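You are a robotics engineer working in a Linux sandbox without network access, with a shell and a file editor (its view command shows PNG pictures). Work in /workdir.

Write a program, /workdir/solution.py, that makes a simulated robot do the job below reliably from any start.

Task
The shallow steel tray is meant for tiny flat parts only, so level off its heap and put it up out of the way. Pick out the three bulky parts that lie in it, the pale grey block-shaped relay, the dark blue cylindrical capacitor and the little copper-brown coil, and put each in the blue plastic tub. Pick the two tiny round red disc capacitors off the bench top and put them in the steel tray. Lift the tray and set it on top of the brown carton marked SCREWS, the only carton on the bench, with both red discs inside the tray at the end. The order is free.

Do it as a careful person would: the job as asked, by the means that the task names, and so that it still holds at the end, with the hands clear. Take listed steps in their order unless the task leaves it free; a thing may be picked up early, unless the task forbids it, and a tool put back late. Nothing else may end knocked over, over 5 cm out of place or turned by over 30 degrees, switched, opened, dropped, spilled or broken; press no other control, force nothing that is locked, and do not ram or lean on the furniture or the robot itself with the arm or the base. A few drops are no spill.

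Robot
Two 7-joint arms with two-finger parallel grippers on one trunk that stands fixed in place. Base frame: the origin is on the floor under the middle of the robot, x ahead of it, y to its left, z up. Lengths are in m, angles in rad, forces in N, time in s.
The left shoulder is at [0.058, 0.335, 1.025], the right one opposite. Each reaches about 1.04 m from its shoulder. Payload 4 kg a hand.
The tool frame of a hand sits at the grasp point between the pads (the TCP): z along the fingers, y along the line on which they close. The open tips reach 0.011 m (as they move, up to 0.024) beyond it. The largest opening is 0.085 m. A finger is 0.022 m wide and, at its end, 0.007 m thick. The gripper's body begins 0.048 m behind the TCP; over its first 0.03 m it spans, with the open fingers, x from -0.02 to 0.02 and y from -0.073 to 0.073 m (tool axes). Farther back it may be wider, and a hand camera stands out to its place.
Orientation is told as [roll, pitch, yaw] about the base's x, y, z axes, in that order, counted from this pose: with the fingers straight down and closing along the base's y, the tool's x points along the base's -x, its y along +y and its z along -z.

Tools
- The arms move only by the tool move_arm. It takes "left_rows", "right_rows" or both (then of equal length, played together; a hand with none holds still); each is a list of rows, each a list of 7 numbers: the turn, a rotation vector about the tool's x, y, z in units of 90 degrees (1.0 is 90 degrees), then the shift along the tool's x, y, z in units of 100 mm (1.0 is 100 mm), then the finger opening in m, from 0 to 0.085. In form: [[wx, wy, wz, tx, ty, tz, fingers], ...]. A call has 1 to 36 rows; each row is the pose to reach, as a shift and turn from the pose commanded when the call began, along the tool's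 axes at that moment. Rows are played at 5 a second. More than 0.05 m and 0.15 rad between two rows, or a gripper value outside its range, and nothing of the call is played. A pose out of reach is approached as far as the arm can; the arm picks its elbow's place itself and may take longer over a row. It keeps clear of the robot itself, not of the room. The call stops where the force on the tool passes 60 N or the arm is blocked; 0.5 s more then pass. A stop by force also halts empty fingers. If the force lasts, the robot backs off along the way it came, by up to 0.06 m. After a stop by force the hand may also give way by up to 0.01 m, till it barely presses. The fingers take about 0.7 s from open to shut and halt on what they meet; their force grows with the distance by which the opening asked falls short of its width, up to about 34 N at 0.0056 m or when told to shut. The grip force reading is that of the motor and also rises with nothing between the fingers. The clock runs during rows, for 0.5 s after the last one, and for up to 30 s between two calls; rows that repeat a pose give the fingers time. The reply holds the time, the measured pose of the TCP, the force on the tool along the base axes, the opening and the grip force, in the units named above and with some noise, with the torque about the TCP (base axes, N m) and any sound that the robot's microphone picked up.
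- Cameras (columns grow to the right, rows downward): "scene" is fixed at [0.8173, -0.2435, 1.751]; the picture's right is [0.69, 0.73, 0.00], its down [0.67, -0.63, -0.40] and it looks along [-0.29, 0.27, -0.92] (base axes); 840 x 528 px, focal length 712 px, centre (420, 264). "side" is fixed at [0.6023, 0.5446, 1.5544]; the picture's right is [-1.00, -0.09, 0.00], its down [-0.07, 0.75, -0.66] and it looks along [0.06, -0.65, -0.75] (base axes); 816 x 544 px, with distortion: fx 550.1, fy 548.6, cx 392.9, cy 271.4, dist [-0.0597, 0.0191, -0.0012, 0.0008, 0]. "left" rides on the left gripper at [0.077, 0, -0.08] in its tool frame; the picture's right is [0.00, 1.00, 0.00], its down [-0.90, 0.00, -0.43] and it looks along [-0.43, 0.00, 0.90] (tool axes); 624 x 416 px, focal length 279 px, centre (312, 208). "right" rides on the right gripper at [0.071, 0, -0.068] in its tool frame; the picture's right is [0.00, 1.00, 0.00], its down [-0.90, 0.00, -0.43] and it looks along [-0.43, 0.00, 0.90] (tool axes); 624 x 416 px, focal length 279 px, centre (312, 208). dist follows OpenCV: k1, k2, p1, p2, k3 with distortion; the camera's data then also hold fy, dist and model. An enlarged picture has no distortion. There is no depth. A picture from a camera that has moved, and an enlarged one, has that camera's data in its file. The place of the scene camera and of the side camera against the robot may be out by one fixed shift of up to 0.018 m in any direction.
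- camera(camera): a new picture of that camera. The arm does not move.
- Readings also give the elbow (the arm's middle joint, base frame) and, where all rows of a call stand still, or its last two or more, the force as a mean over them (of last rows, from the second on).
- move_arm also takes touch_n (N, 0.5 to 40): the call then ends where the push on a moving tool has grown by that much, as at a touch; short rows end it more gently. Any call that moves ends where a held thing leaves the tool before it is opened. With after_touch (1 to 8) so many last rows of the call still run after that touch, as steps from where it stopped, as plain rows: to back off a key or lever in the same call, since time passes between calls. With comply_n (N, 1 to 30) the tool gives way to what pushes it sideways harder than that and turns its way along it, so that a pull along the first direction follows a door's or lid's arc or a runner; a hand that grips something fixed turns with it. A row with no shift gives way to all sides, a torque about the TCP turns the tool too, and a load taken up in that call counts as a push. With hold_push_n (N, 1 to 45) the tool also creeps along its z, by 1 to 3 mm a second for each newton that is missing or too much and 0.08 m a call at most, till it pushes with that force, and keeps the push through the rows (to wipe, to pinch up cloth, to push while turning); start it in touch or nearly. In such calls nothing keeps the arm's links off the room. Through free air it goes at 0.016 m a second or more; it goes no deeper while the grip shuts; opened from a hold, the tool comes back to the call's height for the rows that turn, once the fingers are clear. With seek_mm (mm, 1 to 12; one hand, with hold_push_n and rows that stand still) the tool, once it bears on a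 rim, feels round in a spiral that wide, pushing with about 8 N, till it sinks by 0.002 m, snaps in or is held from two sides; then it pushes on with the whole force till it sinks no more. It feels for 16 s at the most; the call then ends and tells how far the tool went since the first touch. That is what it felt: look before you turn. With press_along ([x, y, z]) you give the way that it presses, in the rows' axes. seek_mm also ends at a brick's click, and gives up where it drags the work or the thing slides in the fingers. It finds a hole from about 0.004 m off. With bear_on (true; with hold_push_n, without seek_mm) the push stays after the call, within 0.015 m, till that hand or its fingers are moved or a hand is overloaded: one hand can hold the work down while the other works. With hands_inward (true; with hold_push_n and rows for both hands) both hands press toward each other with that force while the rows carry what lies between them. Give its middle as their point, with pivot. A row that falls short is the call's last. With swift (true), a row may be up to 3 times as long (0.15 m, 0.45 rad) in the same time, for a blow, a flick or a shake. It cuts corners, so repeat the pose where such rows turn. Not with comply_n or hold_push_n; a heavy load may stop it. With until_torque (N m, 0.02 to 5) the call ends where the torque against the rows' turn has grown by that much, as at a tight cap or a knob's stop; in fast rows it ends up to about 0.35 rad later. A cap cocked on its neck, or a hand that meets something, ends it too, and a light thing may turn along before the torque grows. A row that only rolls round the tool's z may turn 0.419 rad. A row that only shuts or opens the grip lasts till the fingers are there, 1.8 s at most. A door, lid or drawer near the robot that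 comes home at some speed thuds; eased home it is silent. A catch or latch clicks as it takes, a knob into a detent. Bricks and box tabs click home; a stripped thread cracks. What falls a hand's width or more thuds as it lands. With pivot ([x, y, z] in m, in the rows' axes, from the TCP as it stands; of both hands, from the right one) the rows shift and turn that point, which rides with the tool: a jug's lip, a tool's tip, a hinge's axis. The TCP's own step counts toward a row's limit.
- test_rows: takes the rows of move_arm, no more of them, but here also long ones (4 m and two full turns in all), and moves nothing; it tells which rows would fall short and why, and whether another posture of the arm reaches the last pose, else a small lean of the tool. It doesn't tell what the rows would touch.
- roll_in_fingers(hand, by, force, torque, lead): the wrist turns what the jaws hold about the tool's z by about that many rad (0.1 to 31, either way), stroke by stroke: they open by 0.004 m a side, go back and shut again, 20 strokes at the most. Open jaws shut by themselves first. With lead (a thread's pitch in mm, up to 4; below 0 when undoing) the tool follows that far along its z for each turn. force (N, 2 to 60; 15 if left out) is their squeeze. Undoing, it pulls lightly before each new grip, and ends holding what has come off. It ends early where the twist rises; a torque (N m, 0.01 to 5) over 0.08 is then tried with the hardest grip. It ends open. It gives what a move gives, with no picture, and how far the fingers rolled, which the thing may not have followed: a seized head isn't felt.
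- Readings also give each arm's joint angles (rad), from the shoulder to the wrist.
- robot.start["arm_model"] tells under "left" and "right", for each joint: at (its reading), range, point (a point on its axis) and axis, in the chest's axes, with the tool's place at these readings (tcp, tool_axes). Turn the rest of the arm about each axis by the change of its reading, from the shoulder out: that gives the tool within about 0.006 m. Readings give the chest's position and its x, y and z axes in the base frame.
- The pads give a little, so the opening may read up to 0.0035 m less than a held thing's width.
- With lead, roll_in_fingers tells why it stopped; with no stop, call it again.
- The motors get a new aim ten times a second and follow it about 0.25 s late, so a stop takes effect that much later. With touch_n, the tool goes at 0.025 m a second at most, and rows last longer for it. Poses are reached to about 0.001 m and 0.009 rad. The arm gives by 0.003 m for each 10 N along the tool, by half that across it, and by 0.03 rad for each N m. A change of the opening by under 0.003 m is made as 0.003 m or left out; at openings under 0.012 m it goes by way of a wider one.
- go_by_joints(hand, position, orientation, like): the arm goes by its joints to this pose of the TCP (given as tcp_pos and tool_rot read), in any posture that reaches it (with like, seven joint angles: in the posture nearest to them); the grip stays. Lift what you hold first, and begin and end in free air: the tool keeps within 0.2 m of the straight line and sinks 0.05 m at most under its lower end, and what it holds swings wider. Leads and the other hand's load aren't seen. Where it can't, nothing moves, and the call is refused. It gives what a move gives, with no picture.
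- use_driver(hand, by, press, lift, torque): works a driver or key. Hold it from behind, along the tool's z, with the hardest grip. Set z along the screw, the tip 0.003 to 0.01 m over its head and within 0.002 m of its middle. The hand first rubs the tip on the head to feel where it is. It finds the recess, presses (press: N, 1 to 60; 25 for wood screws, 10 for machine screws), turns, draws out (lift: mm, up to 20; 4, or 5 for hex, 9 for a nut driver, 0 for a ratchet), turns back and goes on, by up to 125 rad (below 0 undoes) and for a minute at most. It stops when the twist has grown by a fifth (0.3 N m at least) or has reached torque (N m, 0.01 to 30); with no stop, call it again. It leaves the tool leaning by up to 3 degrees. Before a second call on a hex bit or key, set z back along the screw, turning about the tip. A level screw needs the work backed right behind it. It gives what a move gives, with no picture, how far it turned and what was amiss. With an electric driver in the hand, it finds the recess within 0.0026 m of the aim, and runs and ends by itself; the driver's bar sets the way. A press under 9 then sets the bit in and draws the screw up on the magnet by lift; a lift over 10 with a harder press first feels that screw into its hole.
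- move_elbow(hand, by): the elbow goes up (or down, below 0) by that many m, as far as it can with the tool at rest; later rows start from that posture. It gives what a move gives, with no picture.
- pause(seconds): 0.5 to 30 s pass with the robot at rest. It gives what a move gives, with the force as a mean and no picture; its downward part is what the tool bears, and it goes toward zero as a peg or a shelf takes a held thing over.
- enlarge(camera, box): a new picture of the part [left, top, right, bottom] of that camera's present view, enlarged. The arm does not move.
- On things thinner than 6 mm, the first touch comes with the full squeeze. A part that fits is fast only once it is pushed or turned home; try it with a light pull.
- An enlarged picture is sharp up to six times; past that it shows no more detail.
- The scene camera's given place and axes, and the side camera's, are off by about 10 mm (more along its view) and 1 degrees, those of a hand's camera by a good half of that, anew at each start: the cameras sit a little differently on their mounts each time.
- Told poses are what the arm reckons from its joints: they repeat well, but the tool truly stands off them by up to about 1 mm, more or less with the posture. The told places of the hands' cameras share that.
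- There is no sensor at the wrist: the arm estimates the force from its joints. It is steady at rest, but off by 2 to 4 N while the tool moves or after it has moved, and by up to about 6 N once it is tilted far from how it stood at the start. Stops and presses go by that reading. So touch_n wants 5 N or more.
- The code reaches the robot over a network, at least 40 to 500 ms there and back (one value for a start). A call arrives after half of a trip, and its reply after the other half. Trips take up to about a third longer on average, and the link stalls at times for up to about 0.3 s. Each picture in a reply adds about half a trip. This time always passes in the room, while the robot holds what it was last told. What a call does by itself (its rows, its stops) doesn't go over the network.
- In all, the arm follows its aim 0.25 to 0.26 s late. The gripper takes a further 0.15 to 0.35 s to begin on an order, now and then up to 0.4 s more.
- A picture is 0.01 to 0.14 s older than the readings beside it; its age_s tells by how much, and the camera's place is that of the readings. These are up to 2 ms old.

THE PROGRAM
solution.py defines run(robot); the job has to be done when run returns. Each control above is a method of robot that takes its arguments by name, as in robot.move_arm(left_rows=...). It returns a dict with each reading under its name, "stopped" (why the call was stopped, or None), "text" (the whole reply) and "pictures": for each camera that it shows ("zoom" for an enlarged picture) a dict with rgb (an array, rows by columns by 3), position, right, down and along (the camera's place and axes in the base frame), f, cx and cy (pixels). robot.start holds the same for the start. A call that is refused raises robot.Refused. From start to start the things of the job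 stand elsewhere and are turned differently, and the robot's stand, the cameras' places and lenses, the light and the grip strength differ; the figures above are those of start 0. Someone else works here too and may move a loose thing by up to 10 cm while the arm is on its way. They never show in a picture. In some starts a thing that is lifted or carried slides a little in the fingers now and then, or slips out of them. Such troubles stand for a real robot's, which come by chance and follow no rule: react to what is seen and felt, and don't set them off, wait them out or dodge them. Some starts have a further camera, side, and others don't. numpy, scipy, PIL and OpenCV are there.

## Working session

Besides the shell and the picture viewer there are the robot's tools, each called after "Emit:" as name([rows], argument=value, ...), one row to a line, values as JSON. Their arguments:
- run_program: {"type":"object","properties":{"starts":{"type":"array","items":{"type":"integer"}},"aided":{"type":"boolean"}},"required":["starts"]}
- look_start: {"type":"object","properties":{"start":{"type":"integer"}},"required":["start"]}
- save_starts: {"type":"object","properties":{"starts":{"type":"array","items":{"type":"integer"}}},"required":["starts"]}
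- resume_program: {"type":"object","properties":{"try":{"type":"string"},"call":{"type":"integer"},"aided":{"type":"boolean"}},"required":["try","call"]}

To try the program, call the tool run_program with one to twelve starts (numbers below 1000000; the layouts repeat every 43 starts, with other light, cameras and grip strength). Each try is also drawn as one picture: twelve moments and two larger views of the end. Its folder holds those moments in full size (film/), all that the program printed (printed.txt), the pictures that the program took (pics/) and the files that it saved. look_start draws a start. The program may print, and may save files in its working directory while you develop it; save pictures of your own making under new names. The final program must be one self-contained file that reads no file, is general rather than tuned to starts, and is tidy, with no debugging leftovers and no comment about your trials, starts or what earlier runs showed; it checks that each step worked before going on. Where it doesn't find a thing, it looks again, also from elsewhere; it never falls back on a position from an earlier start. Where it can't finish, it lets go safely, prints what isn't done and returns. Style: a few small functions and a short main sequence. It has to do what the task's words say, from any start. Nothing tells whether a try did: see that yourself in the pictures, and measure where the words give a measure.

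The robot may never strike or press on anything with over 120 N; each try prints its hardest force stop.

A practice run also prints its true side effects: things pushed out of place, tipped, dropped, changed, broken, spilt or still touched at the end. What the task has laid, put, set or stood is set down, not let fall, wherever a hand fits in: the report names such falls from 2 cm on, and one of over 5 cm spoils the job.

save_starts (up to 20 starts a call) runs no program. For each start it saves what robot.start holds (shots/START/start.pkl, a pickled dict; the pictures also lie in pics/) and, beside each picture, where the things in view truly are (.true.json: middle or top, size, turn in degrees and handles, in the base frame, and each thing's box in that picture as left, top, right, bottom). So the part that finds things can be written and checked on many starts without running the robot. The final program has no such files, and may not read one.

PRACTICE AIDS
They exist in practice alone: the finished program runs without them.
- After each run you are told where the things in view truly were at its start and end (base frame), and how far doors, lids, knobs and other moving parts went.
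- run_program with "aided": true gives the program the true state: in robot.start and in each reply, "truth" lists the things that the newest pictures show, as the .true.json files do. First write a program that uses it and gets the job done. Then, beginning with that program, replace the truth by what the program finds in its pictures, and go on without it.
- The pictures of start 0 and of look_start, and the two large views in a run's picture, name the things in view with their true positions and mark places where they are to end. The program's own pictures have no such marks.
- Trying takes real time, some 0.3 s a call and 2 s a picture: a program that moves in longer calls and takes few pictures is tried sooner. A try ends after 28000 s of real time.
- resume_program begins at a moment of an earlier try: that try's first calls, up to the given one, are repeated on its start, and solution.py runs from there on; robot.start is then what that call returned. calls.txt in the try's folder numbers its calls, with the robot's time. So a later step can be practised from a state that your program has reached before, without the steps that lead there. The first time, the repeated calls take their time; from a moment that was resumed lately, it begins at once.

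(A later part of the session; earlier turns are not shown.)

View /workdir/check_1035.png

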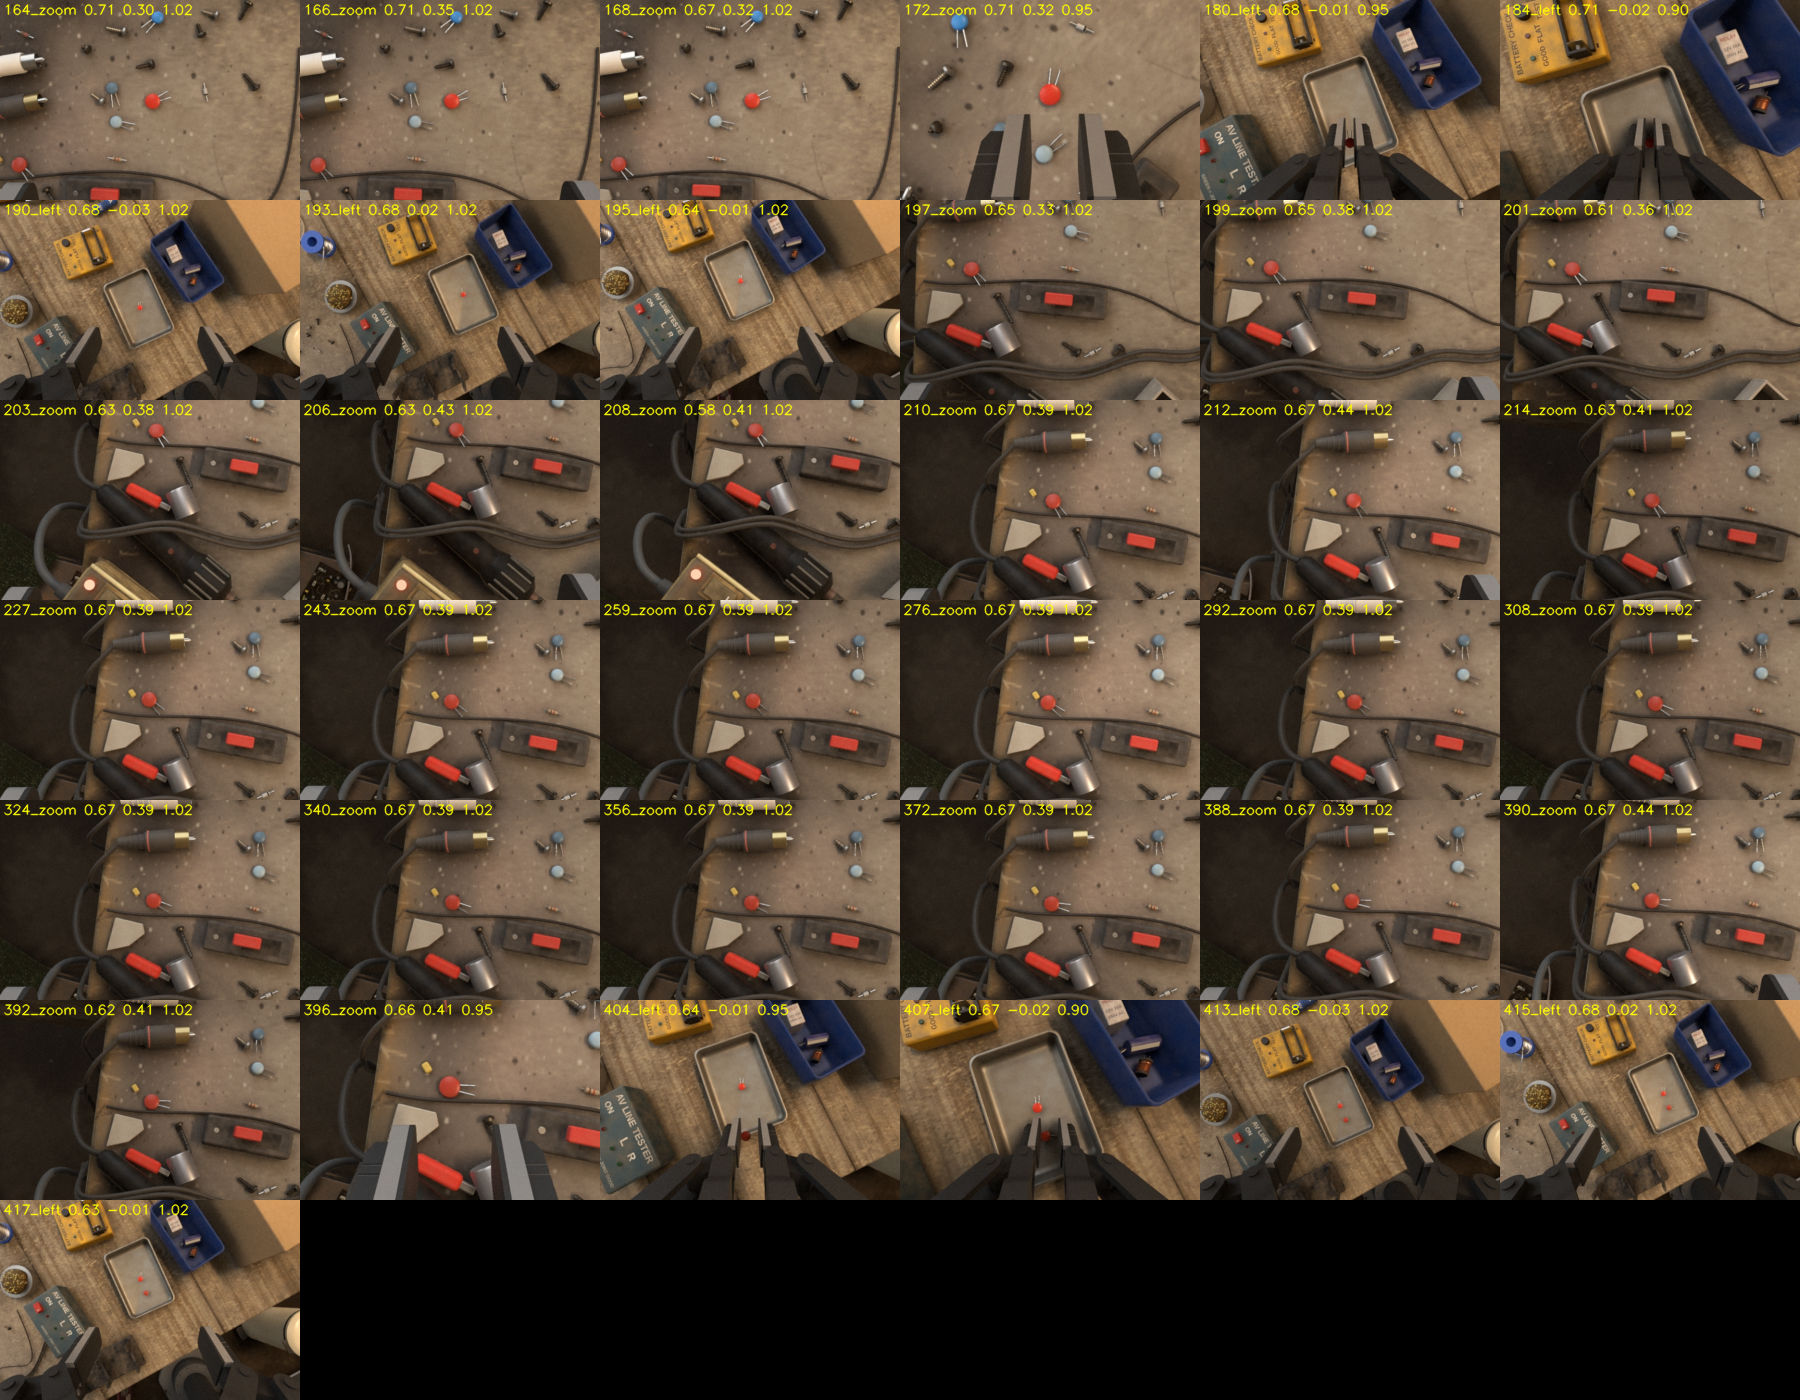

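View /workdir/check_1027.png

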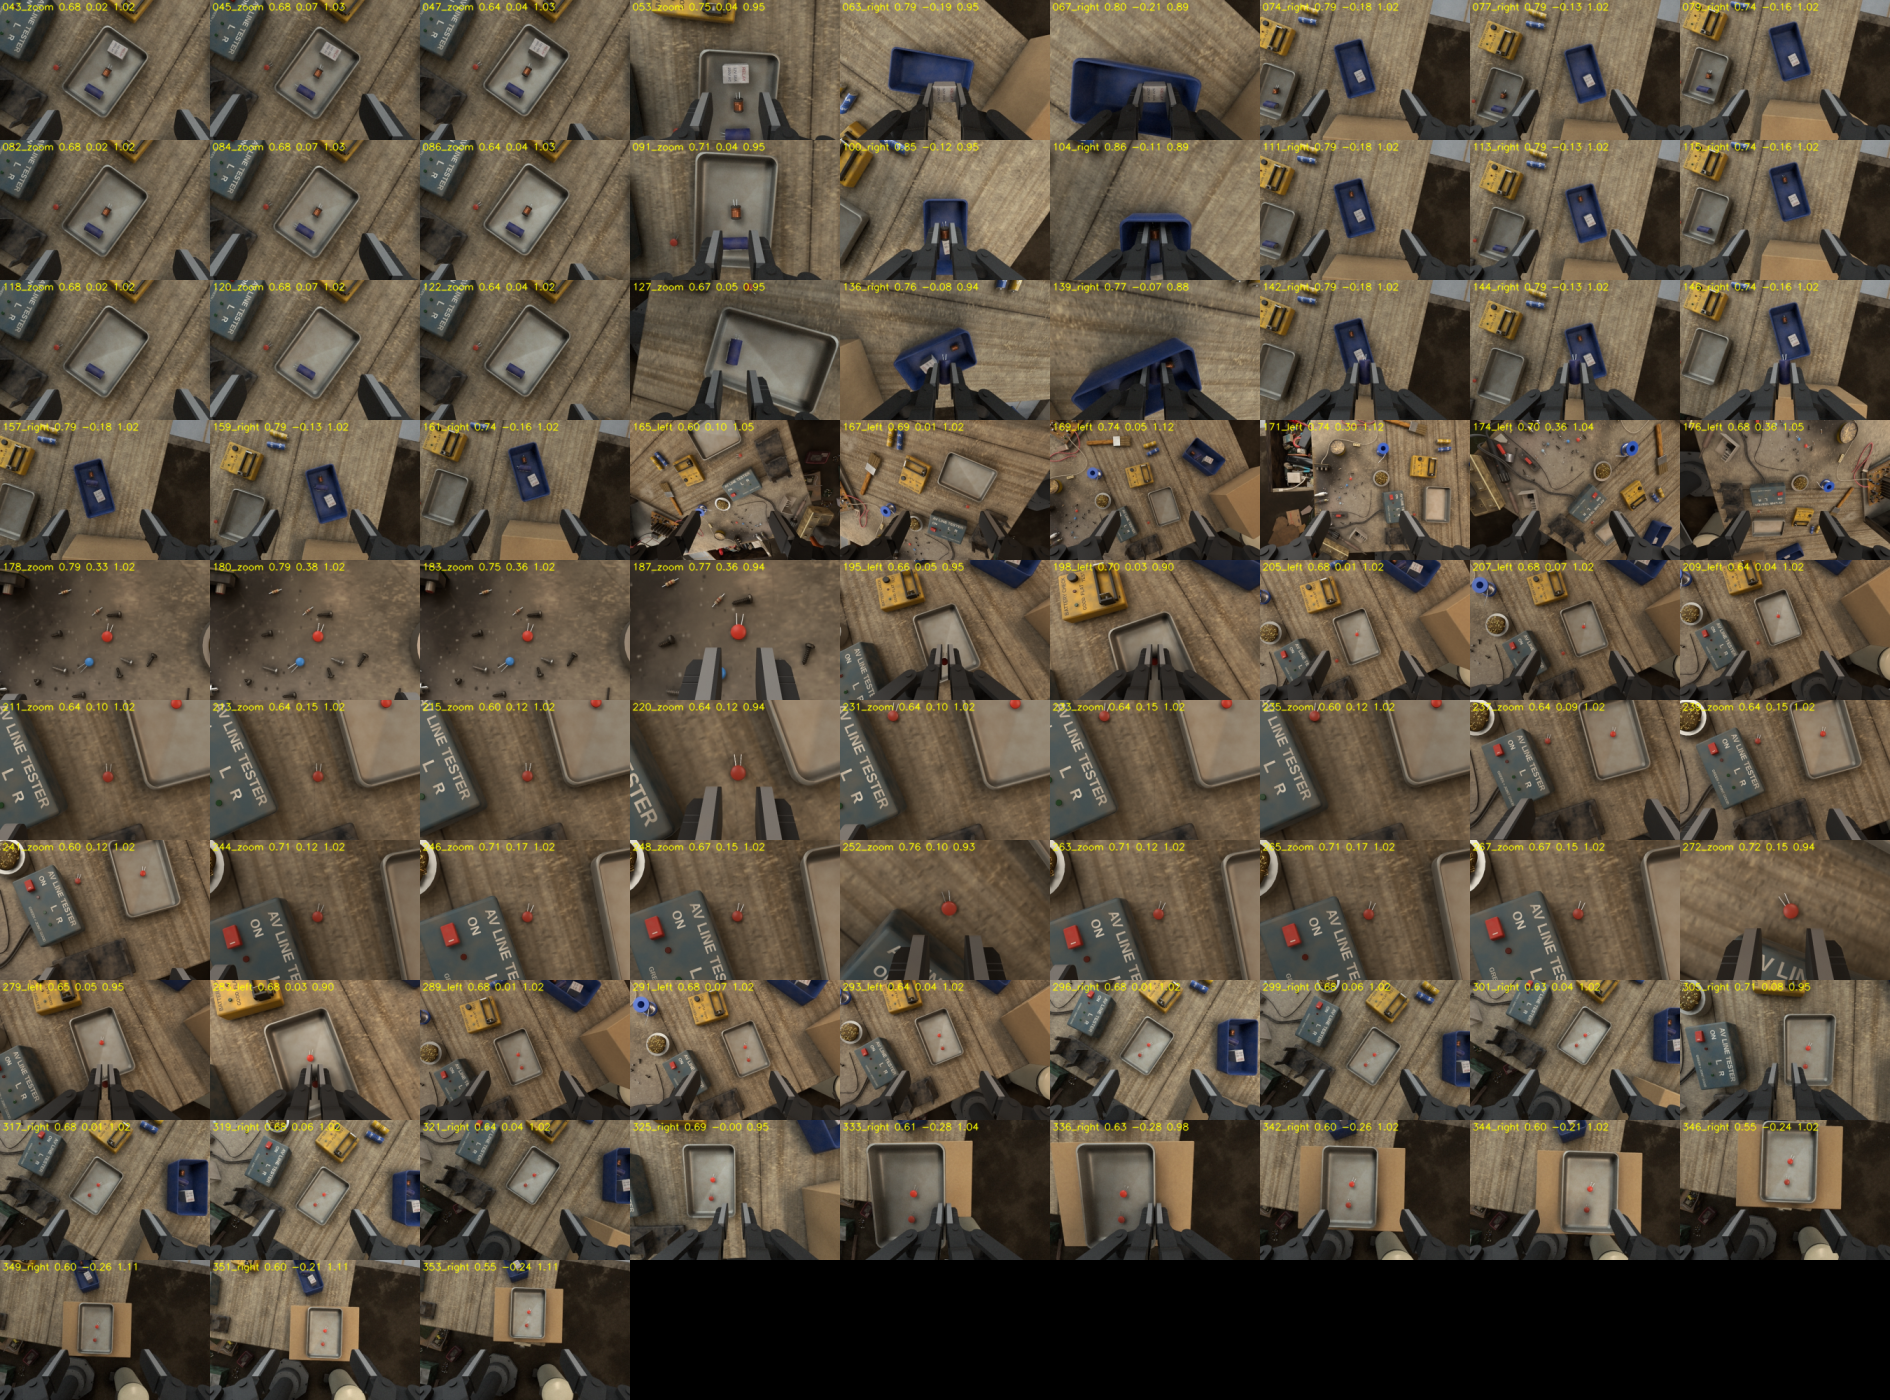

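```bash
cd /workdir && sed -n 1,420p solution.py
```

```text
"""Move the tray's bulky parts to the tub, put the two red discs in the tray, set it on the carton.

Everything is found with the hand cameras, which are first calibrated against the bench top.
Poses are 4x4 matrices in the base frame; lengths are in m and angles in rad.
"""
import contextlib
import itertools
import warnings
from dataclasses import dataclass, replace

import cv2
import numpy as np
from scipy.optimize import least_squares
from scipy.spatial import ConvexHull
from scipy.spatial.transform import Rotation

UP = np.array([0.0, 0.0, 1.0])
WRIST, REACH = 0.3095, 0.722    # TCP to wrist, and farthest wrist from the shoulder
MOST_SPIN = np.radians(128)     # of the camera's side, away from straight outward
USUAL_POSTURE = [0, 0.4, -0.6, 1.4, 0.2, 1.4, 2.5]
HALF_PAD, WIDE = 0.011, 0.085
HOVER = 0.06                    # the last look is taken this far back from a grip
HIGH, LOW = 0.15, 0.09          # heights of travel above the bench: over the carton, over the rest
BENCH_GUESS = 0.76              # only aims the first pictures; the height is then measured
THIN_LITTER, LITTER = 0.0025, 0.0065    # the heights of resistors and wires, and of screws
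ATTEMPTS = 7
FELL_SHORT = "the arm fell short"

# Survey pictures: aim x, aim y (mirrored for the right hand), distance, spin and lean in degrees.
SURVEY = [(0.72, 0.22, 0.34, -110, 10), (0.72, 0.10, 0.28, -55, 15), (0.74, 0.05, 0.36, 0, 25),
          (0.74, 0.30, 0.36, 0, 25), (0.68, 0.25, 0.30, 55, 15), (0.74, 0.20, 0.34, 105, 10)]


@dataclass(frozen=True)
class Shape:
    """How a kind of thing looks; a tone is log(R/G), log(G/B), log brightness against the bench."""
    name: str
    size: tuple         # length, width, height
    outline: float      # the height at which its outline shows from above
    tone: tuple
    spread: tuple       # how far its tone may stray
    least_score: float
    zoom: float = 1.0   # of the close looks
    bite: float = 0.0   # the height at which the pads are centred on it
    wall: float = 0.0   # thickness of wall and floor, if it is hollow

    @property
    def bulky(self):
        return self.size[0] > 0.05


TRAY = Shape("tray", (.130, .090, .020), .019, (-.08, -.12, 0), (.07, .07, 9), .8, 1, .011, .004)
TUB = Shape("tub", (.130, .070, .040), .040, (-.28, -.62, 0), (.2, .25, 9), .8, wall=.005)
CARTON = Shape("carton", (.190, .150, .090), .090, (.09, .15, .25), (.06, .07, .5), .65)
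RELAY = Shape("relay", (.028, .020, .022), .022, (-.07, -.17, .5), (.05, .05, .25), .8, 1.6, .009)
COIL = Shape("coil", (.016, .011, .011), .006, (.40, .21, 0), (.17, .17, 9), .8, 1.6, .005)
CAPACITOR = Shape("capacitor", (.030, .014, .014), .007, (-.10, -.60, -.3), (.08, .2, .5), .8, 1.6, .006)
DISC = Shape("disc", (.009, .009, .004), .002, (.78, 0, 0), (.27, .2, 9), .9, 3, .0007)
PARTS = (RELAY, COIL, CAPACITOR)


@dataclass(frozen=True)
class Thing:
    """A thing as it was seen: the middle of its foot and the heading of its length."""
    shape: Shape
    foot: np.ndarray
    yaw: float = 0.0
    score: float = 0.0

    @property
    def pose(self):
        return frame(self.foot, Rotation.from_euler("z", self.yaw))

    @property
    def floor(self):
        """The middle of the surface on which other things lie in it or on it."""
        return self.foot + (self.shape.wall or self.shape.size[2]) * UP

    def covers(self, points, margin=0.0):
        """Which of the points are within its footprint, grown by the margin."""
        local = np.abs(apply(np.linalg.inv(self.pose), points))
        return (local[..., :2] < np.array(self.shape.size[:2]) / 2 + margin).all(-1)

    def takes(self, shape, points):
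        """At which of the points a thing of that shape would be well in it or on it."""
        return self.covers(points, -shape.size[1] / 4)


# ---------------------------------------------------------------- geometry

def frame(position, rotation):
    """Poses from positions and rotations, one or many."""
    matrix = rotation.as_matrix()
    poses = np.zeros(matrix.shape[:-2] + (4, 4))
    poses[..., :3, :3], poses[..., :3, 3], poses[..., 3, 3] = matrix, position, 1
    return poses


def attitude(heading, lean=0.0, roll=0.0):
    """Fingers down, with the camera's side toward the heading and the fingers leaning that way."""
    angles = np.broadcast_arrays(heading, -lean, roll + np.pi)
    return Rotation.from_euler("ZYX", np.stack(angles, -1))


def apply(poses, points):
    if poses.ndim == 2:
        return points @ poses[:3, :3].T + poses[:3, 3]
    return points @ poses[:, :3, :3].transpose(0, 2, 1) + poses[:, None, :3, 3]


def shifted(poses, offset):
    poses = poses.copy()
    poses[..., :3, 3] += offset
    return poses


def backed(poses, distance):
    return shifted(poses, -np.asarray(distance)[..., None] * poses[..., :3, 2])


def wrap(angle, period=2 * np.pi):
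    return (angle + period / 2) % period - period / 2


def plane(centre, half, cell):
    """A level square grid of points; its rows run along x and its columns along y."""
    steps = np.arange(-round(half / cell), round(half / cell) + 1) * cell
    return centre + np.stack(np.broadcast_arrays(steps[:, None], steps, 0.0), -1)


def combinations(*choices):
    return np.array(list(itertools.product(*choices))).T


def block(low, high, spacing):
    """Points that fill a box."""
    counts = np.ceil(np.abs(np.subtract(high, low)) / spacing).astype(int) + 1
    return combinations(*map(np.linspace, low, high, counts)).T


def tip(opening):
    """How far the finger tips reach beyond the TCP."""
    return np.sqrt(0.0572 ** 2 - (opening / 2 - 0.005) ** 2) - 0.0332


def fingers(opening):
    """Points on the fingers, as a list of convex pieces from the pads back to the links."""
    inner, end = opening / 2, tip(opening)
    boxes = [((-.011, inner, end), (.011, inner + .007, end - .004), .002),
             ((-.011, inner, end - .004), (.011, inner + .007, end - .036), .007),
             ((-.007, inner + .008, end - .006), (.007, inner + .013, end - .036), .007),
             ((-.012, inner + .010, end - .039), (.012, inner + .021, end - .042), .011),
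             ((-.014, inner + .005, end - .044), (.014, inner + .031, end - .05), .01),
             ((-.020, 0, -.045), (.020, max(.062, inner + .031), -.07), .02)]
    return [block(*box) * (1, side, 1) for box in boxes for side in (-1, 1)]


def gripper(opening):
    """Points on the fingers, the gripper's body and its camera."""
    return np.vstack([*fingers(opening), block((-.04, -.04, -.095), (.093, .04, -.08), .027)])


# ---------------------------------------------------------------- seeing

def tones(rgb):
    red, green, blue = np.log(rgb.astype(np.float32) + 8).transpose(2, 0, 1)
    return np.dstack([red - green, green - blue, (red + green + blue) / 3])


def camera_pose(picture):
    axes = np.column_stack([picture[axis] for axis in ("right", "down", "along")])
    return frame(picture["position"], Rotation.from_matrix(axes))


def blur(image, sigma):
    return cv2.GaussianBlur(image, (0, 0), sigma)


class View:
    """A hand camera's picture; hidden lists the convex pieces of the hand and its load."""

    def __init__(self, picture, head, hidden):
        self.rgb, self.focal = picture["rgb"], picture["f"]
        self.centre = np.array([picture["cx"], picture["cy"]]) - 0.5
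        self.head, self.hidden = head, hidden
        self.camera = self.told = camera_pose(picture)
        self.tone = None

    def corrected(self, error):
        """The camera's true pose, given the shift and turn of its mount."""
        mount = frame(error[:3], Rotation.from_rotvec(error[3:6]))
        return self.head @ mount @ np.linalg.inv(self.head) @ self.told

    def develop(self, error, bench_tone):
        """Apply the calibration and blank out what the hand hides."""
        self.camera = self.corrected(error)
        mask = np.zeros(self.rgb.shape[:2], np.uint8)
        for points in self.hidden:
            hull = cv2.convexHull(self.pixels(points).astype(np.int32))
            cv2.fillConvexPoly(mask, hull, 1)
            cv2.polylines(mask, [hull], True, 1, int(self.focal / 25))
        self.tone = blur(tones(self.rgb) - np.float32(bench_tone), 0.6)
        self.tone[mask > 0] = np.nan
        return self

    def pixels(self, points):
        local = apply(np.linalg.inv(self.camera), points)
        return self.focal * local[..., :2] / np.maximum(local[..., 2:], 0.01) + self.centre

    def sample(self, grid):
        """The tones at a grid of points; NaN where the picture doesn't show them."""
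        return cv2.remap(self.tone, self.pixels(grid).astype(np.float32), None,
                         cv2.INTER_LINEAR, borderValue=[np.nan] * 3)


def matched_rays(views):
    """For each feature that two views share: their indices, and its ray in either camera."""
    sift = cv2.SIFT_create(2000, contrastThreshold=0.015, enable_precise_upscale=True)
    features = [sift.detectAndCompute(cv2.cvtColor(view.rgb, cv2.COLOR_RGB2GRAY), None)
                for view in views]
    pairs, rays = [], []
    for pair in itertools.combinations(range(len(views)), 2):
        for best, second in cv2.BFMatcher().knnMatch(*(features[i][1] for i in pair), k=2):
            if best.distance < 0.8 * second.distance:
                pairs.append(pair)
                rays.append([[*(features[i][0][k].pt - views[i].centre) / views[i].focal, 1]
                             for i, k in zip(pair, (best.queryIdx, best.trainIdx))])
    return np.array(pairs), np.array(rays)


def fit_mount(views):
    """The error of the camera's mount and points on the bench top, or None if the views don't agree."""
    pairs, rays = matched_rays(views)

    def sights(error, chosen):
        cameras = np.array([view.corrected(error) for view in views])[pairs[chosen]]
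        return cameras[..., :3, 3], np.einsum("nkab,nkb->nka", cameras[..., :3, :3], rays[chosen])

    def crossings(error, chosen=slice(None)):
        origin, ray = sights(error, chosen)
        normal, base = np.cross(ray[:, 0], ray[:, 1]), origin[:, 1] - origin[:, 0]
        area = np.linalg.norm(normal, axis=1)
        depth = (np.cross(base, ray[:, 1]) * normal).sum(1) / area ** 2
        return (base * normal).sum(1) / area, origin[:, 0, 2] + depth * ray[:, 0, 2]

    def on_bench(error):
        origin, ray = sights(error, likely)
        return origin + ray * ((error[6] - origin[..., 2]) / ray[..., 2])[..., None]

    gap, height = crossings(np.zeros(6))
    likely = (abs(gap) < 0.025) & (abs(height - BENCH_GUESS) < 0.15)
    rough = least_squares(lambda error: crossings(error, likely)[0] * 1000, np.zeros(6),
                          loss="cauchy", f_scale=0.5, x_scale=0.01, bounds=(-0.04, 0.04)).x
    gap, height = crossings(rough)
    likely &= abs(gap) < 0.0015
    bench = max(height[likely], key=lambda z: (abs(height[likely] - z) < 0.002).sum(), default=0)
    likely &= abs(height - bench) < 0.003
    if likely.sum() < 60:
        return None
    fit = least_squares(lambda error: np.diff(on_bench(error)[..., :2], axis=1).ravel() * 1000,
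                        [*rough, bench], loss="cauchy", f_scale=0.4, x_scale=0.01)
    return (fit.x[:6], on_bench(fit.x)[:, 0]) if np.median(abs(fit.fun)) < 0.5 else None


def bench_tone(views, error, points):
    """The usual tone of the bench top round those of its points that lie straight ahead."""
    points = points[np.argsort(abs(points[:, 1]))[:len(points) // 4]]
    patches = points[:, None] + block((-0.008, -0.008, 0), (0.008, 0.008, 0), 0.004)
    return np.nanmedian([view.develop(error, 0).sample(patches) for view in views], (0, 1, 2))


def finger_offset(view, tool, opening):
    """How far from their reckoned place the picture shows the plain faces of the two finger tips."""
    edges = np.linalg.norm(np.gradient(blur(tones(view.rgb), 1.5), axis=(0, 1)), axis=(0, 3)) ** 0.5
    offsets = block((-0.003, -0.003, 0), (0.003, 0.003, 0), 0.0001) @ tool[:3, :3].T

    def strength(*corners):
        points = block(*corners, 0.0007) + (HALF_PAD, opening / 2, tip(opening) - 0.003)
        points = apply(tool, np.vstack([points, points * (1, -1, 1)])) + offsets[:, None]
        return cv2.remap(edges, np.float32(view.pixels(points)), None, cv2.INTER_LINEAR).mean(1)

    sides = sum(strength((0, y, -.001), (0, y, -.006)) for y in (.0018, .0067))
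    end, face = strength((0, .0005, 0), (0, .006, 0)), strength((0, .003, -.001), (0, .0055, -.005))
    return offsets[(sides + 2 * end - 3 * face).argmax()]


def evidence(views, shape, grid, cell):
    """Over all views: how like the shape each point is coloured, and the tone's steps in x, y."""
    reach = max(1, round(0.0007 / cell))
    total = seen = 0
    for view in views:
        tone = view.sample(grid)
        likeness = np.exp(-(((tone - shape.tone) / shape.spread) ** 2).sum(-1) / 2)
        steps = [np.roll(tone, reach, axis) - np.roll(tone, -reach, axis) for axis in (0, 1)]
        layers = np.dstack([np.float32(likeness), *steps])
        total, seen = total + np.nan_to_num(layers), seen + np.uint8(np.isfinite(layers))
    return total / (np.float32(0.75) * seen + 0.25 * len(views))


def outline_scores(layers, yaw, length, width):
    """How well a rectangle of this size (in cells) fits at each cell, by colour and by edges."""
    size = layers.shape[:2]
    turn = cv2.getRotationMatrix2D(((size[0] - 1) / 2,) * 2, -np.degrees(yaw), 1)
    layers = cv2.warpAffine(layers, turn, size)

    def mean(image, rows, columns):
        return cv2.blur(image, (int(columns) // 2 * 2 + 1, int(rows) // 2 * 2 + 1))

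    def edges(steps, rows, columns, axis, span):
        strength = np.linalg.norm(mean(steps, rows, columns), axis=-1)
        strength /= strength + 0.2
        return sum(np.roll(strength, side * round(span / 2), axis) for side in (-1, 1))

    rim = 0.25 * width + 2
    share = length * width / ((length + rim) * (width + rim))
    inside = mean(layers[..., 0], length, width)
    around = (mean(layers[..., 0], length + rim, width + rim) - share * inside) / (1 - share)
    along = np.float32(np.cos(yaw)) * layers[..., 1:4] + np.float32(np.sin(yaw)) * layers[..., 4:]
    across = np.float32(np.cos(yaw)) * layers[..., 4:] - np.float32(np.sin(yaw)) * layers[..., 1:4]
    sides = edges(along, 1, 0.7 * width, 0, length) + edges(across, 0.8 * length, 1, 1, width)
    return cv2.warpAffine(inside - around + sides / 4, turn, size, flags=cv2.WARP_INVERSE_MAP | 1)


def anywhere(points):
    return np.ones(points.shape[:-1], bool)


def outside(things, margin):
    """A test for points that none of the things covers."""
    return lambda points: anywhere(points) & ~np.any([t.covers(points, margin) for t in things], 0)


def best_fit(views, shape, centre, radius, cell, yaws, allowed=anywhere):
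    length, width, _ = shape.size
    grid = plane(centre, radius + 0.8 * length, cell)
    layers = evidence(views, shape, grid + shape.outline * UP, cell)
    barred = (np.linalg.norm(grid - centre, axis=-1) > radius) | ~allowed(grid)
    fits = []
    for yaw in yaws:
        scores = outline_scores(layers, yaw, length / cell, width / cell)
        scores[barred] = -1
        fits.append(Thing(shape, grid.reshape(-1, 3)[scores.argmax()], yaw, scores.max()))
    return max(fits, key=lambda thing: thing.score)


def locate(views, shape, centre, radius, allowed=anywhere, sure=1.0):
    """The best match for the shape standing at the centre's height within the radius, or None."""
    cell = min(shape.size[1] / 9, 0.002)
    turns = 1 if shape is DISC else 45 if shape.bulky else 12
    rough = best_fit(views, shape, centre, radius, cell, np.arange(turns) * np.pi / turns, allowed)
    yaws = rough.yaw + np.linspace(-1, 1, min(turns, 13)) * np.pi / turns
    fine = best_fit(views, shape, rough.foot, 2.5 * cell, cell / 4, yaws, allowed)
    return fine if fine.score > sure * shape.least_score else None


def matches(views, shape, centre, radius, allowed, seen, sure=1.0):
    """Matches for the shape, best first; each is added to those seen, which are left out."""
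    def unseen(points):
        return allowed(points) & outside([t for t in seen if t.shape is shape], 0.008)(points)

    while thing := locate(views, shape, centre, radius, unseen, sure):
        seen.append(thing)
        yield thing


def is_round(views, disc):
    """Whether the red patch is a disc of the right size, and not a switch or a sleeve."""
    cell = 0.0004
    red = evidence(views, DISC, plane(disc.foot + DISC.outline * UP, 0.011, cell), cell)[..., 0] > 0.3
    for outline in cv2.findContours(np.uint8(red), cv2.RETR_EXTERNAL, cv2.CHAIN_APPROX_SIMPLE)[0]:
        radius, area = cv2.minEnclosingCircle(outline)[1], cv2.contourArea(cv2.convexHull(outline))
        if 0.0042 < radius * cell < 0.0062 and area > 0.6 * np.pi * radius ** 2:
            return True
    return False


def perched_discs(views, centre, allowed):
    """Discs near the centre that lie at its height or on top of something, best first."""
    found = (matches(views, DISC, centre + height * UP, 0.08, allowed, [])
             for height in np.arange(0, 0.06, 0.002))
    discs = [disc for some in found for disc in itertools.islice(some, 4) if is_round(views, disc)]
    return sorted(discs, key=lambda disc: -disc.score)


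def lead_heading(views, disc):
    """The way that a disc's two bright wire leads point."""
    cell, headings = 0.0002, np.radians(np.arange(0, 360, 2))[:, None]
    grid = plane(disc.foot + 0.002 * UP, 0.015, cell)
    blue = [view.sample(grid) @ np.float32([-1 / 3, -2 / 3, 1]) for view in views]
    thin = np.nanmean([cv2.morphologyEx(blur(image, 0.8), cv2.MORPH_TOPHAT, np.ones((7, 7)))
                       for image in blue], 0)
    thin = np.sqrt(np.nan_to_num(thin, posinf=0, neginf=0).clip(0))
    out = np.linspace(0.0055, 0.012, 20)
    support = 1.0
    for side in (-1, 1):
        lead = (out + 1j * side * (0.001 + 0.075 * out)) * np.exp(1j * headings) / cell
        columns, rows = (np.float32(part + len(grid) // 2) for part in (lead.imag, lead.real))
        support = support * cv2.remap(thin, columns, rows, cv2.INTER_LINEAR).mean(1)
    return headings[support.argmax(), 0]


def relief(views, grid):
    """How high the bulky things stand above the grid, by stereo."""
    heights, costs = np.arange(0, 0.05, 0.002), []
    for height in heights:
        samples = [view.sample(grid + height * UP) for view in views]
        gaps = [first - second for first, second in itertools.combinations(samples, 2)]
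        gap = np.nanmean([abs(gap - np.nanmedian(gap[::4, ::4], (0, 1))).sum(-1) for gap in gaps], 0)
        costs.append(blur(np.nan_to_num(gap, nan=np.nanmedian(gap)), 1.5))
    costs = np.array(costs)
    costs[1:] = 1.25 * costs[1:] + np.median(costs[0]) * (0.2 + 15 * heights[1:, None, None])
    tall = cv2.morphologyEx(np.float32(heights[costs.argmin(0)]), cv2.MORPH_OPEN, np.ones((7, 7)))
    return tall * (tall > LITTER)


def litter(views, disc, grid):
    """Where small things lie round the disc: their edges are crisp, the bench's marks soft or tiny."""
    samples = [view.sample(grid + 0.0015 * UP) for view in views]
    detail = [blur(np.linalg.norm(tone - blur(tone, 1.5), axis=-1), 1.5) for tone in samples]
    ahead, aside, _ = np.moveaxis(apply(np.linalg.inv(disc.pose), grid), -1, 0)
```

```bash
cd /workdir && sed -n 420,802p solution.py
```

```text
    ahead, aside, _ = np.moveaxis(apply(np.linalg.inv(disc.pose), grid), -1, 0)
    own = (np.hypot(ahead, aside) < 0.0066) | (abs(ahead - 0.007) < 0.007) & (abs(aside) < 0.0042)
    crisp = (np.nanmean(detail, 0) > 0.04) & ~own
    _, labels, stats, _ = cv2.connectedComponentsWithStats(np.uint8(crisp))
    areas = stats[labels, cv2.CC_STAT_AREA] * np.linalg.norm(grid[1, 0] - grid[0, 0]) ** 2
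    return cv2.erode(np.uint8((labels > 0) & (areas > 0.000009)), np.ones((3, 3))) > 0


# ---------------------------------------------------------------- moving

class Arm:
    """One arm with its gripper and its hand camera."""

    def __init__(self, robot, side):
        self.robot, self.side, self.reading = robot, side, robot.start
        self.sign = 1 if side == "left" else -1
        self.shoulder = np.add(robot.start["chest position"], (0.058, 0.335 * self.sign, 0))
        self.mount = np.linalg.inv(self.pose) @ camera_pose(robot.start["pictures"][side])
        self.calibration = None     # the mount's error and the bench's tone
        self.bench = BENCH_GUESS
        self.opening = WIDE
        self.load = None
        self.left_at = None         # where the last load was let go or lost

    @property
    def pose(self):
        turn = Rotation.from_euler("xyz", self.reading[f"{self.side}_tool_rot"])
        return frame(self.reading[f"{self.side}_tcp_pos"], turn * Rotation.from_euler("y", np.pi))

    @property
    def width(self):
        return self.reading[f"{self.side}_grip_width"]

    def holds(self, grip):
        gone = "left the tool" in (self.reading["stopped"] or "")
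        pressing = self.reading[f"{self.side}_grip_force"] > 1.5
        return pressing and not gone and 0.0012 + 0.7 * grip.squeeze < self.width < grip.width + 0.014

    def bearing(self, points):
        return np.arctan2(points[..., 1] - self.shoulder[1], points[..., 0] - self.shoulder[0])

    def wrist(self, poses):
        return poses[..., :3, 3] - WRIST * poses[..., :3, 2] - self.shoulder

    def reaches(self, poses):
        heading = np.arctan2(poses[..., 1, 0], poses[..., 0, 0])
        spin = wrap(heading - self.bearing(poses[..., :3, 3]))
        return (np.linalg.norm(self.wrist(poses), axis=-1) < REACH) & (abs(spin) < MOST_SPIN)

    def drawn_in(self, pose):
        """The pose, moved toward the shoulder if it is out of reach."""
        wrist = self.wrist(pose)
        allowed = np.sqrt((REACH + 0.006) ** 2 - wrist[2] ** 2) / np.hypot(*wrist[:2])
        return shifted(pose, min(allowed - 1, 0) * wrist * (1, 1, 0))

    def unfold(self, pose):
        """A pose as place, lean and spin, which can be blended without overwinding the wrist."""
        axis = np.cross(pose[:3, 2], UP)
        lean = axis / np.sinc(np.arccos(min(-pose[2, 2], 1)) / np.pi)
        x, y, _ = Rotation.from_rotvec(-lean).apply(pose[:3, 0])
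        middle = self.bearing(pose[:3, 3]) - 0.4 * self.sign
        return np.r_[pose[:3, 3], lean, middle + wrap(np.arctan2(y, x) - middle)]

    def go(self, *waypoints, step=0.04, rest=2, **guard):
        """Move through the waypoints; returns why the move was stopped, or None."""
        path = []
        for start, end in itertools.pairwise(map(self.unfold, [self.pose, *waypoints])):
            count = max(np.linalg.norm((end - start)[:3]) / step,
                        np.linalg.norm((end - start)[3:]) / (3 * max(step, 0.01)))
            path += list(np.linspace(start, end, int(count) + 2)[1:])
        path = np.array(path + path[-1:] * rest)
        poses = frame(path[:, :3], Rotation.from_rotvec(path[:, 3:6]) * attitude(path[:, 6]))
        for chunk in np.array_split(poses, len(poses) // 36 + 1):
            moves = np.linalg.inv(self.pose) @ chunk
            turns = Rotation.from_matrix(moves[:, :3, :3]).as_rotvec() / (np.pi / 2)
            rows = np.column_stack([turns, moves[:, :3, 3] * 10, np.full(len(chunk), self.opening)])
            self.reading = self.robot.move_arm(**{f"{self.side}_rows": rows.tolist()}, **guard)
            if self.load and not self.holds(self.load.grip):
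                self.forget_load()
                return "the load is gone"
            if self.reading["stopped"]:
                return self.reading["stopped"]
            if np.linalg.norm(self.unfold(self.pose) - self.unfold(chunk[-1])) > 0.03:
                return FELL_SHORT
        return None

    def travel(self, target, height=HIGH, opening=None):
        """Go up, across with the TCP at least this high above the bench, and down to the target."""
        if self.reading[f"{self.side}_joint angles"][1] < 0 and not self.load:
            self.unwind()
        up, over = (self.drawn_in(shifted(pose, max(self.bench + height - pose[2, 3], 0) * UP))
                    for pose in (self.pose, target))
        if self.load or opening in (None, self.opening):
            return self.go(up, over, self.drawn_in(target), step=0.02 if self.load else 0.04)
        self.go(up, rest=0)
        self.opening = opening
        return self.go(over, rest=3) or self.go(self.drawn_in(target))

    def unwind(self):
        """Go back to the starting pose in the usual posture, far from the shoulder's stops."""
        position = self.robot.start[f"{self.side}_tcp_pos"]
        orientation = self.robot.start[f"{self.side}_tool_rot"]
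        self.go(self.drawn_in(shifted(self.pose, (position[2] - self.pose[2, 3]) * UP)))
        with contextlib.suppress(self.robot.Refused):
            self.reading = self.robot.go_by_joints(hand=self.side, position=position,
                                                   orientation=orientation, like=USUAL_POSTURE)

    def park(self):
        self.travel(frame((0.48, 0.45 * self.sign, self.bench + 0.3), attitude(0.0)), opening=WIDE)

    def set_fingers(self, opening):
        self.opening = opening
        self.go(self.pose, rest=4)

    def touch_down(self, pose, force=5):
        """Go gently along the fingers till they meet something; returns how far above the pose."""
        self.go(backed(pose, 0.006), step=0.005, rest=0, touch_n=force + 3)
        self.go(backed(pose, -0.006), step=0.0015, rest=0, touch_n=force)
        return self.pose[2, 3] - pose[2, 3]

    def take(self, thing, grip, pose):
        """Feel for the floor beside the thing, grip it and lift it a little; let go if that fails."""
        if self.touch_down(pose) < 0.006:
            self.go(backed(self.pose, -0.0005 if thing.shape is DISC else thing.shape.bite / 4))
            self.set_fingers(grip.squeeze)
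            if self.holds(grip):
                self.load = Load(thing, grip, self.pose)
                self.go(self.drawn_in(shifted(self.pose, 0.015 * UP)), step=0.005)
        if not self.load:
            self.let_go(grip.width + grip.slack)

    def drag(self, pose, distance):
        """Rest the shut fingers on a thing and draw it along the tool's x; not if they meet more."""
        if self.touch_down(pose) < 0.007:
            pressed = shifted(self.pose, -0.002 * UP)
            self.go(pressed, shifted(pressed, distance * pose[:3, 0] * (1, 1, 0)), step=0.004)
        self.go(backed(self.pose, 0.045), step=0.015, rest=0)

    def forget_load(self):
        if self.load:
            self.left_at, self.load = apply(self.pose, self.load.points.mean(0)), None

    def let_go(self, opening):
        self.forget_load()
        self.set_fingers(opening)
        self.go(backed(self.pose, 0.045), step=0.015, rest=0)

    def put_back(self):
        """Return the load, if there is one, to where it was taken from."""
        if load := self.load:
            self.travel(backed(load.taken, HOVER))
            self.touch_down(load.taken)
            self.let_go(load.release)

    def viewpoint(self, point, distance, spin=0.0, lean=0.445):
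        """The pose that puts the camera this far from the point; by default right above it."""
        bearing = self.bearing(point)
        pose = frame(point, attitude(bearing, lean) * Rotation.from_euler("z", -spin))
        camera = pose @ self.mount
        return shifted(pose, point - camera[:3, 3] - distance * camera[:3, 2])

    def look(self, point=None, zoom=1, masked=True):
        """A picture from where the hand is, enlarged round the point."""
        pose = self.pose
        head = pose @ self.mount
        if zoom == 1:
            picture = self.robot.camera(camera=self.side)["pictures"][self.side]
        else:
            whole = View(self.robot.start["pictures"][self.side], head, [])
            whole.camera, size = head, np.array(whole.rgb.shape[1::-1])
            middle = whole.pixels(point).clip(size / zoom / 2, size - size / zoom / 2)
            box = np.r_[middle - size / zoom / 2, middle + size / zoom / 2].astype(int).tolist()
            picture = self.robot.enlarge(camera=self.side, box=box)["pictures"]["zoom"]
        pieces = fingers(self.width) + ([self.load.points] if self.load else [])
        view = View(picture, head, [apply(pose, piece) for piece in pieces if masked])
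        return view.develop(*self.calibration) if self.calibration else view

    def look_past_fingers(self, point, zoom):
        """A picture for exact aiming: its camera is placed by the finger tips that it shows."""
        tips = apply(self.pose, np.array([HALF_PAD, 0, tip(self.width)]))
        view = self.look((point + tips) / 2, zoom, masked=False)
        view.camera = shifted(view.camera, -finger_offset(view, self.pose, self.width))
        return view

    def overlook(self, point, zoom):
        """Three pictures from above the point; a held tray stays level and off to the side."""
        above, spread = self.viewpoint(point, 0.26), 0.025
        if self.load and self.load.thing.shape is TRAY:
            offset = (point - self.pose[:3, 3]) * (1, 1, 0) + 0.05 * UP
            above, spread = shifted(self.pose, offset), 0.07
        views = []
        for offset in ((0, -1, 0), (0, 1, 0), (-1.8, 0, 0)):
            self.travel(shifted(above, spread * np.array(offset)), opening=WIDE)
            views.append(self.look(point, zoom))
        return views

    def survey(self, nearer=0.0):
        """Wide pictures of this arm's side of the bench, from several sides."""
        views = []
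        for x, y, distance, spin, lean in SURVEY:
            point = np.array([x - nearer, y * self.sign, self.bench])
            self.travel(self.viewpoint(point, distance, *np.radians([spin * self.sign, lean])),
                        opening=WIDE)
            views.append(self.look())
        return views

    def calibrate(self):
        """Survey the bench till the camera's mount and the bench's height are known."""
        views = []
        for nearer in (0, 0.03, -0.03):
            views += self.survey(nearer)
            if result := fit_mount(views):
                error, points = result
                self.calibration, self.bench = (error, bench_tone(views, error, points)), points[0, 2]
                return [view.develop(*self.calibration) for view in views]
        return []


# ---------------------------------------------------------------- choosing poses

@dataclass(frozen=True)
class Grip:
    """A way to take a thing: the spot between the pads and their heading, in the thing's frame."""
    spot: tuple
    heading: float
    width: float
    slack: float = 0.010    # the fingers come down this much wider
    squeeze: float = 0.0    # the opening asked for to hold it
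    cost: float = 0.0
    leans: tuple = (0, 45)  # least and most lean, most skew and most roll, in degrees
    skew: int = 10
    roll: int = 10
    backward: float = 0.0   # the added cost of fingers that point against the thing's heading
    drag: float = 0.0       # if set, the thing is not gripped but drawn this far
    height: float = 0.0     # if set, the fingers aim this far above the bench

    def tilts(self):
        """Every allowed flip, skew, lean and roll of the hand."""
        leans = np.arange(self.leans[0], self.leans[1] + 1, 2.5)
        return np.radians(combinations((0, 180), range(-self.skew, self.skew + 1, 5),
                                       {*leans, *-leans}, range(-self.roll, self.roll + 1, 5)))


ENDWISE = np.pi / 2
GRIPS = {
    # The fingers never shut far enough on a part to take the tray's wall instead.
    RELAY: [Grip((0, 0), 0, .020, .010, .012), Grip((0, 0), ENDWISE, .028, .010, .012, .2)],
    COIL: [Grip((0, 0), 0, .0115, .010, .004), Grip((0, 0), 0, .0115, .005, .004, .2),
           Grip((0, 0), ENDWISE, .018, .018, .008, 1.5)],
    CAPACITOR: [Grip((0, 0), 0, .0145, .010, .006), Grip((0, 0), 0, .0145, .005, .006, .2),
                Grip((0, 0), ENDWISE, .033, .018, .024, 1.5)],
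    # A disc is held lightly, best with the pads' corners where its leads leave it.
    DISC: [Grip((x, 0), 0, .009, slack, .0055, cost + 100 * abs(x - .007), (30, 45), skew, 0, 0.15)
           for x in (.006, .007, .008)
           for slack, skew, cost in ((.0065, 10, 0), (.004, 5, .15), (.011, 35, .1))]
    + [Grip((.0005, 0), 0, .009, slack, .0075, cost, (0, 45), 10, 0)
       for slack, cost in ((.0065, .5), (.004, .65))]
    + [Grip((.004, 0), ENDWISE, .0165, slack, .012, cost, (0, 30), 5, 0)
       for slack, cost in ((.0075, 1.2), (.0045, 1.4))],
    TRAY: [Grip((x, y), 0, .003, .014, cost=12 * abs(x), skew=0, roll=0)
           for x in (-.03, -.015, 0, .015, .03) for y in (-.043, .043)]
    + [Grip((x, y), ENDWISE, .003, .014, cost=.4 + 12 * abs(y), skew=0, roll=0)
       for x in (-.063, .063) for y in (-.015, 0, .015)],
}
for part in PARTS:      # one that is propped on the tray's rim is taken from above the rim
    GRIPS[part] += [replace(GRIPS[part][0], spot=(side * part.size[0] / 5, 0), cost=1, height=.025)
                    for side in (-1, 1)]
DRAGS = [Grip((0, 0), 0, 0, 0, cost=1.5, drag=distance) for distance in (-.025, .025)]


@dataclass(frozen=True)
class Load:
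    """What a hand holds: the thing as it lay, the grip, and the tool's pose as it was taken."""
    thing: Thing
    grip: Grip
    taken: np.ndarray

    @property
    def points(self):
        """Points on the thing, in the tool's frame."""
        length, width, height = self.thing.shape.size
        box = block((-length / 2, -width / 2, 0), (length / 2, width / 2, height), length / 8)
        return apply(np.linalg.inv(self.taken) @ self.thing.pose, box)

    @property
    def release(self):
        return self.grip.width + 0.007


def distance_to(mask, cell):
    return cv2.distanceTransform(np.uint8(~mask), cv2.DIST_L2, 5) * cell


class Terrain:
    """The space round a spot: its crowding in layers, the room on its floor and the heights seen."""
    CELL, HALF, HEIGHT, LAYERS = 0.001, 0.13, 0.1, 60

    def __init__(self, centre, things, views=(), target=None):
        self.centre, grid = centre, plane(centre, self.HALF, self.CELL)
        top, gap = np.zeros(grid.shape[:2]), 1.0
        if target:
            top = relief(views, plane(target.foot, self.HALF, self.CELL))
            self.peaks, top = cv2.dilate(top, np.ones((9, 9))), top + target.foot[2]
            top[target.covers(grid, 0.006 if target.shape.bulky else 0.002)] = 0
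        if target and target.shape is DISC:
            fine = plane(target.foot, self.HALF, self.CELL / 3)
            gap = distance_to(litter(views, target, fine), self.CELL / 3)[::3, ::3]
        for thing in sorted(things, key=lambda thing: thing.foot[2]):
            top[thing.covers(grid)] = thing.foot[2] + thing.shape.size[2]
            top[thing.covers(grid, -thing.shape.wall)] = thing.floor[2]
        self.room = distance_to(top > centre[2] + 0.002, self.CELL)
        self.crowding = np.zeros((self.LAYERS + 1, *top.shape))
        for layer in range(self.LAYERS):
            height = self.HEIGHT * (layer / self.LAYERS) ** 2
            solid = top > centre[2] + max(height, 0.002)
            room = distance_to(solid, self.CELL) - distance_to(~solid, self.CELL)
            self.crowding[layer] = 3 * (1 - room / (0.0045 + height / 20)).clip(0, 3) ** 2
            for litter_height, weight in ((THIN_LITTER, 4), (LITTER, 0.5)):
                room = np.hypot(gap, max(height - litter_height, 0))
                self.crowding[layer] += weight * (1 - room / 0.003).clip(0) ** 2

    def cells(self, points):
        x, y, _ = np.moveaxis((points - self.centre + self.HALF) / self.CELL + 0.5, -1, 0)
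        return x.astype(int), y.astype(int)

    def cost(self, points):
        layers = np.sqrt(abs(points[..., 2] - self.centre[2]) / self.HEIGHT) * self.LAYERS
        index = np.ravel_multi_index((layers.astype(int), *self.cells(points)),
                                     self.crowding.shape, mode="clip")
        return self.crowding.take(index).max(-1, initial=0)


def cheapest(arm, terrain, poses, costs, points, failed, height=0.0):
    """Slide the poses down to that height; the cost and pose of the best that is in reach and new."""
    corners = points[ConvexHull(points).vertices]
    lowest = (poses[:, 2, :3] @ corners.T).min(1) + poses[:, 2, 3]
    poses = backed(poses, (lowest - terrain.centre[2] - height) / poses[:, 2, 2])
    for pose in failed:
        difference = (poses - pose)[:, :3] * (1, 3, 1, 70)
        costs = costs + 0.8 * np.exp(-(difference ** 2).sum((1, 2)))
    order = np.argsort(costs)
    order = order[arm.reaches(poses[order])]
    least, best = np.inf, None
    for chunk in np.array_split(order, len(order) // 500 + 1):
        for some in (points[:0], points[::23], points):
            totals = costs[chunk] + terrain.cost(apply(poses[chunk], some))
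            chunk, totals = chunk[totals < least], totals[totals < least]
        if len(chunk):
            least, best = totals.min(), poses[chunk[totals.argmin()]]
    return least, best


def plan_drag(arm, terrain, thing, failed, grip):
    """The cost and pose of drawing a hemmed-in thing into the open under the fingers' edge."""
    heading, lean = np.radians(combinations(range(0, 360, 5), (-10, 0, 10)))
    height = thing.shape.size[2] - 0.004
    poses = frame(thing.foot + height * UP, attitude(heading, lean))
    poses = shifted(poses, np.copysign(HALF_PAD - 0.004, grip.drag) * poses[:, :3, 0])
    points = np.vstack([gripper(0) + (x, 0, 0) for x in np.linspace(0, grip.drag, 3)])
    room = terrain.room[terrain.cells(thing.foot + grip.drag * poses[:, :3, 0])].clip(0, 0.04)
    costs = grip.cost + 10 * lean ** 2 + 60 * (room.max() - room)
    return cheapest(arm, terrain, poses, costs, points, failed, height)


def plan_pick(arm, terrain, thing, failed, least_lean=0.0):
    """The pose and grip of the clearest way to take the thing, or else to free it."""
    plans = [(*plan_drag(arm, terrain, thing, failed, grip), grip)
             for grip in DRAGS if not thing.shape.bulky]
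    for grip in GRIPS[thing.shape]:
        height = max(arm.bench + grip.height - thing.foot[2], 0)
        aim = apply(thing.pose, np.r_[grip.spot, thing.shape.bite + height])
        if height > terrain.peaks[terrain.cells(aim)]:
            continue
        flip, skew, lean, roll = grip.tilts()
        poses = frame(aim, attitude(thing.yaw + grip.heading + flip + skew, lean, roll))
        from_corner = np.minimum(thing.shape.bite / 2 / np.sin(abs(lean) + 1e-6), HALF_PAD)
        poses = shifted(poses, np.copysign(HALF_PAD - from_corner, lean)[:, None] * poses[:, :3, 0])
        costs = (grip.cost + 2 * (abs(lean) - 0.3) ** 2 + 0.1 * (lean < 0) + 2.5 * skew ** 2
                 + grip.backward * (lean * np.cos(flip) < 0)
                 + 12 * roll ** 2 + 30 * (least_lean - lean).clip(0) * (least_lean > 0))
        points = np.vstack([gripper(grip.width + grip.slack), *fingers(grip.width)[:4]])
        plans.append((*cheapest(arm, terrain, poses, costs, points, failed, height), grip))
    return min(plans, key=lambda plan: plan[0])[1:]
```

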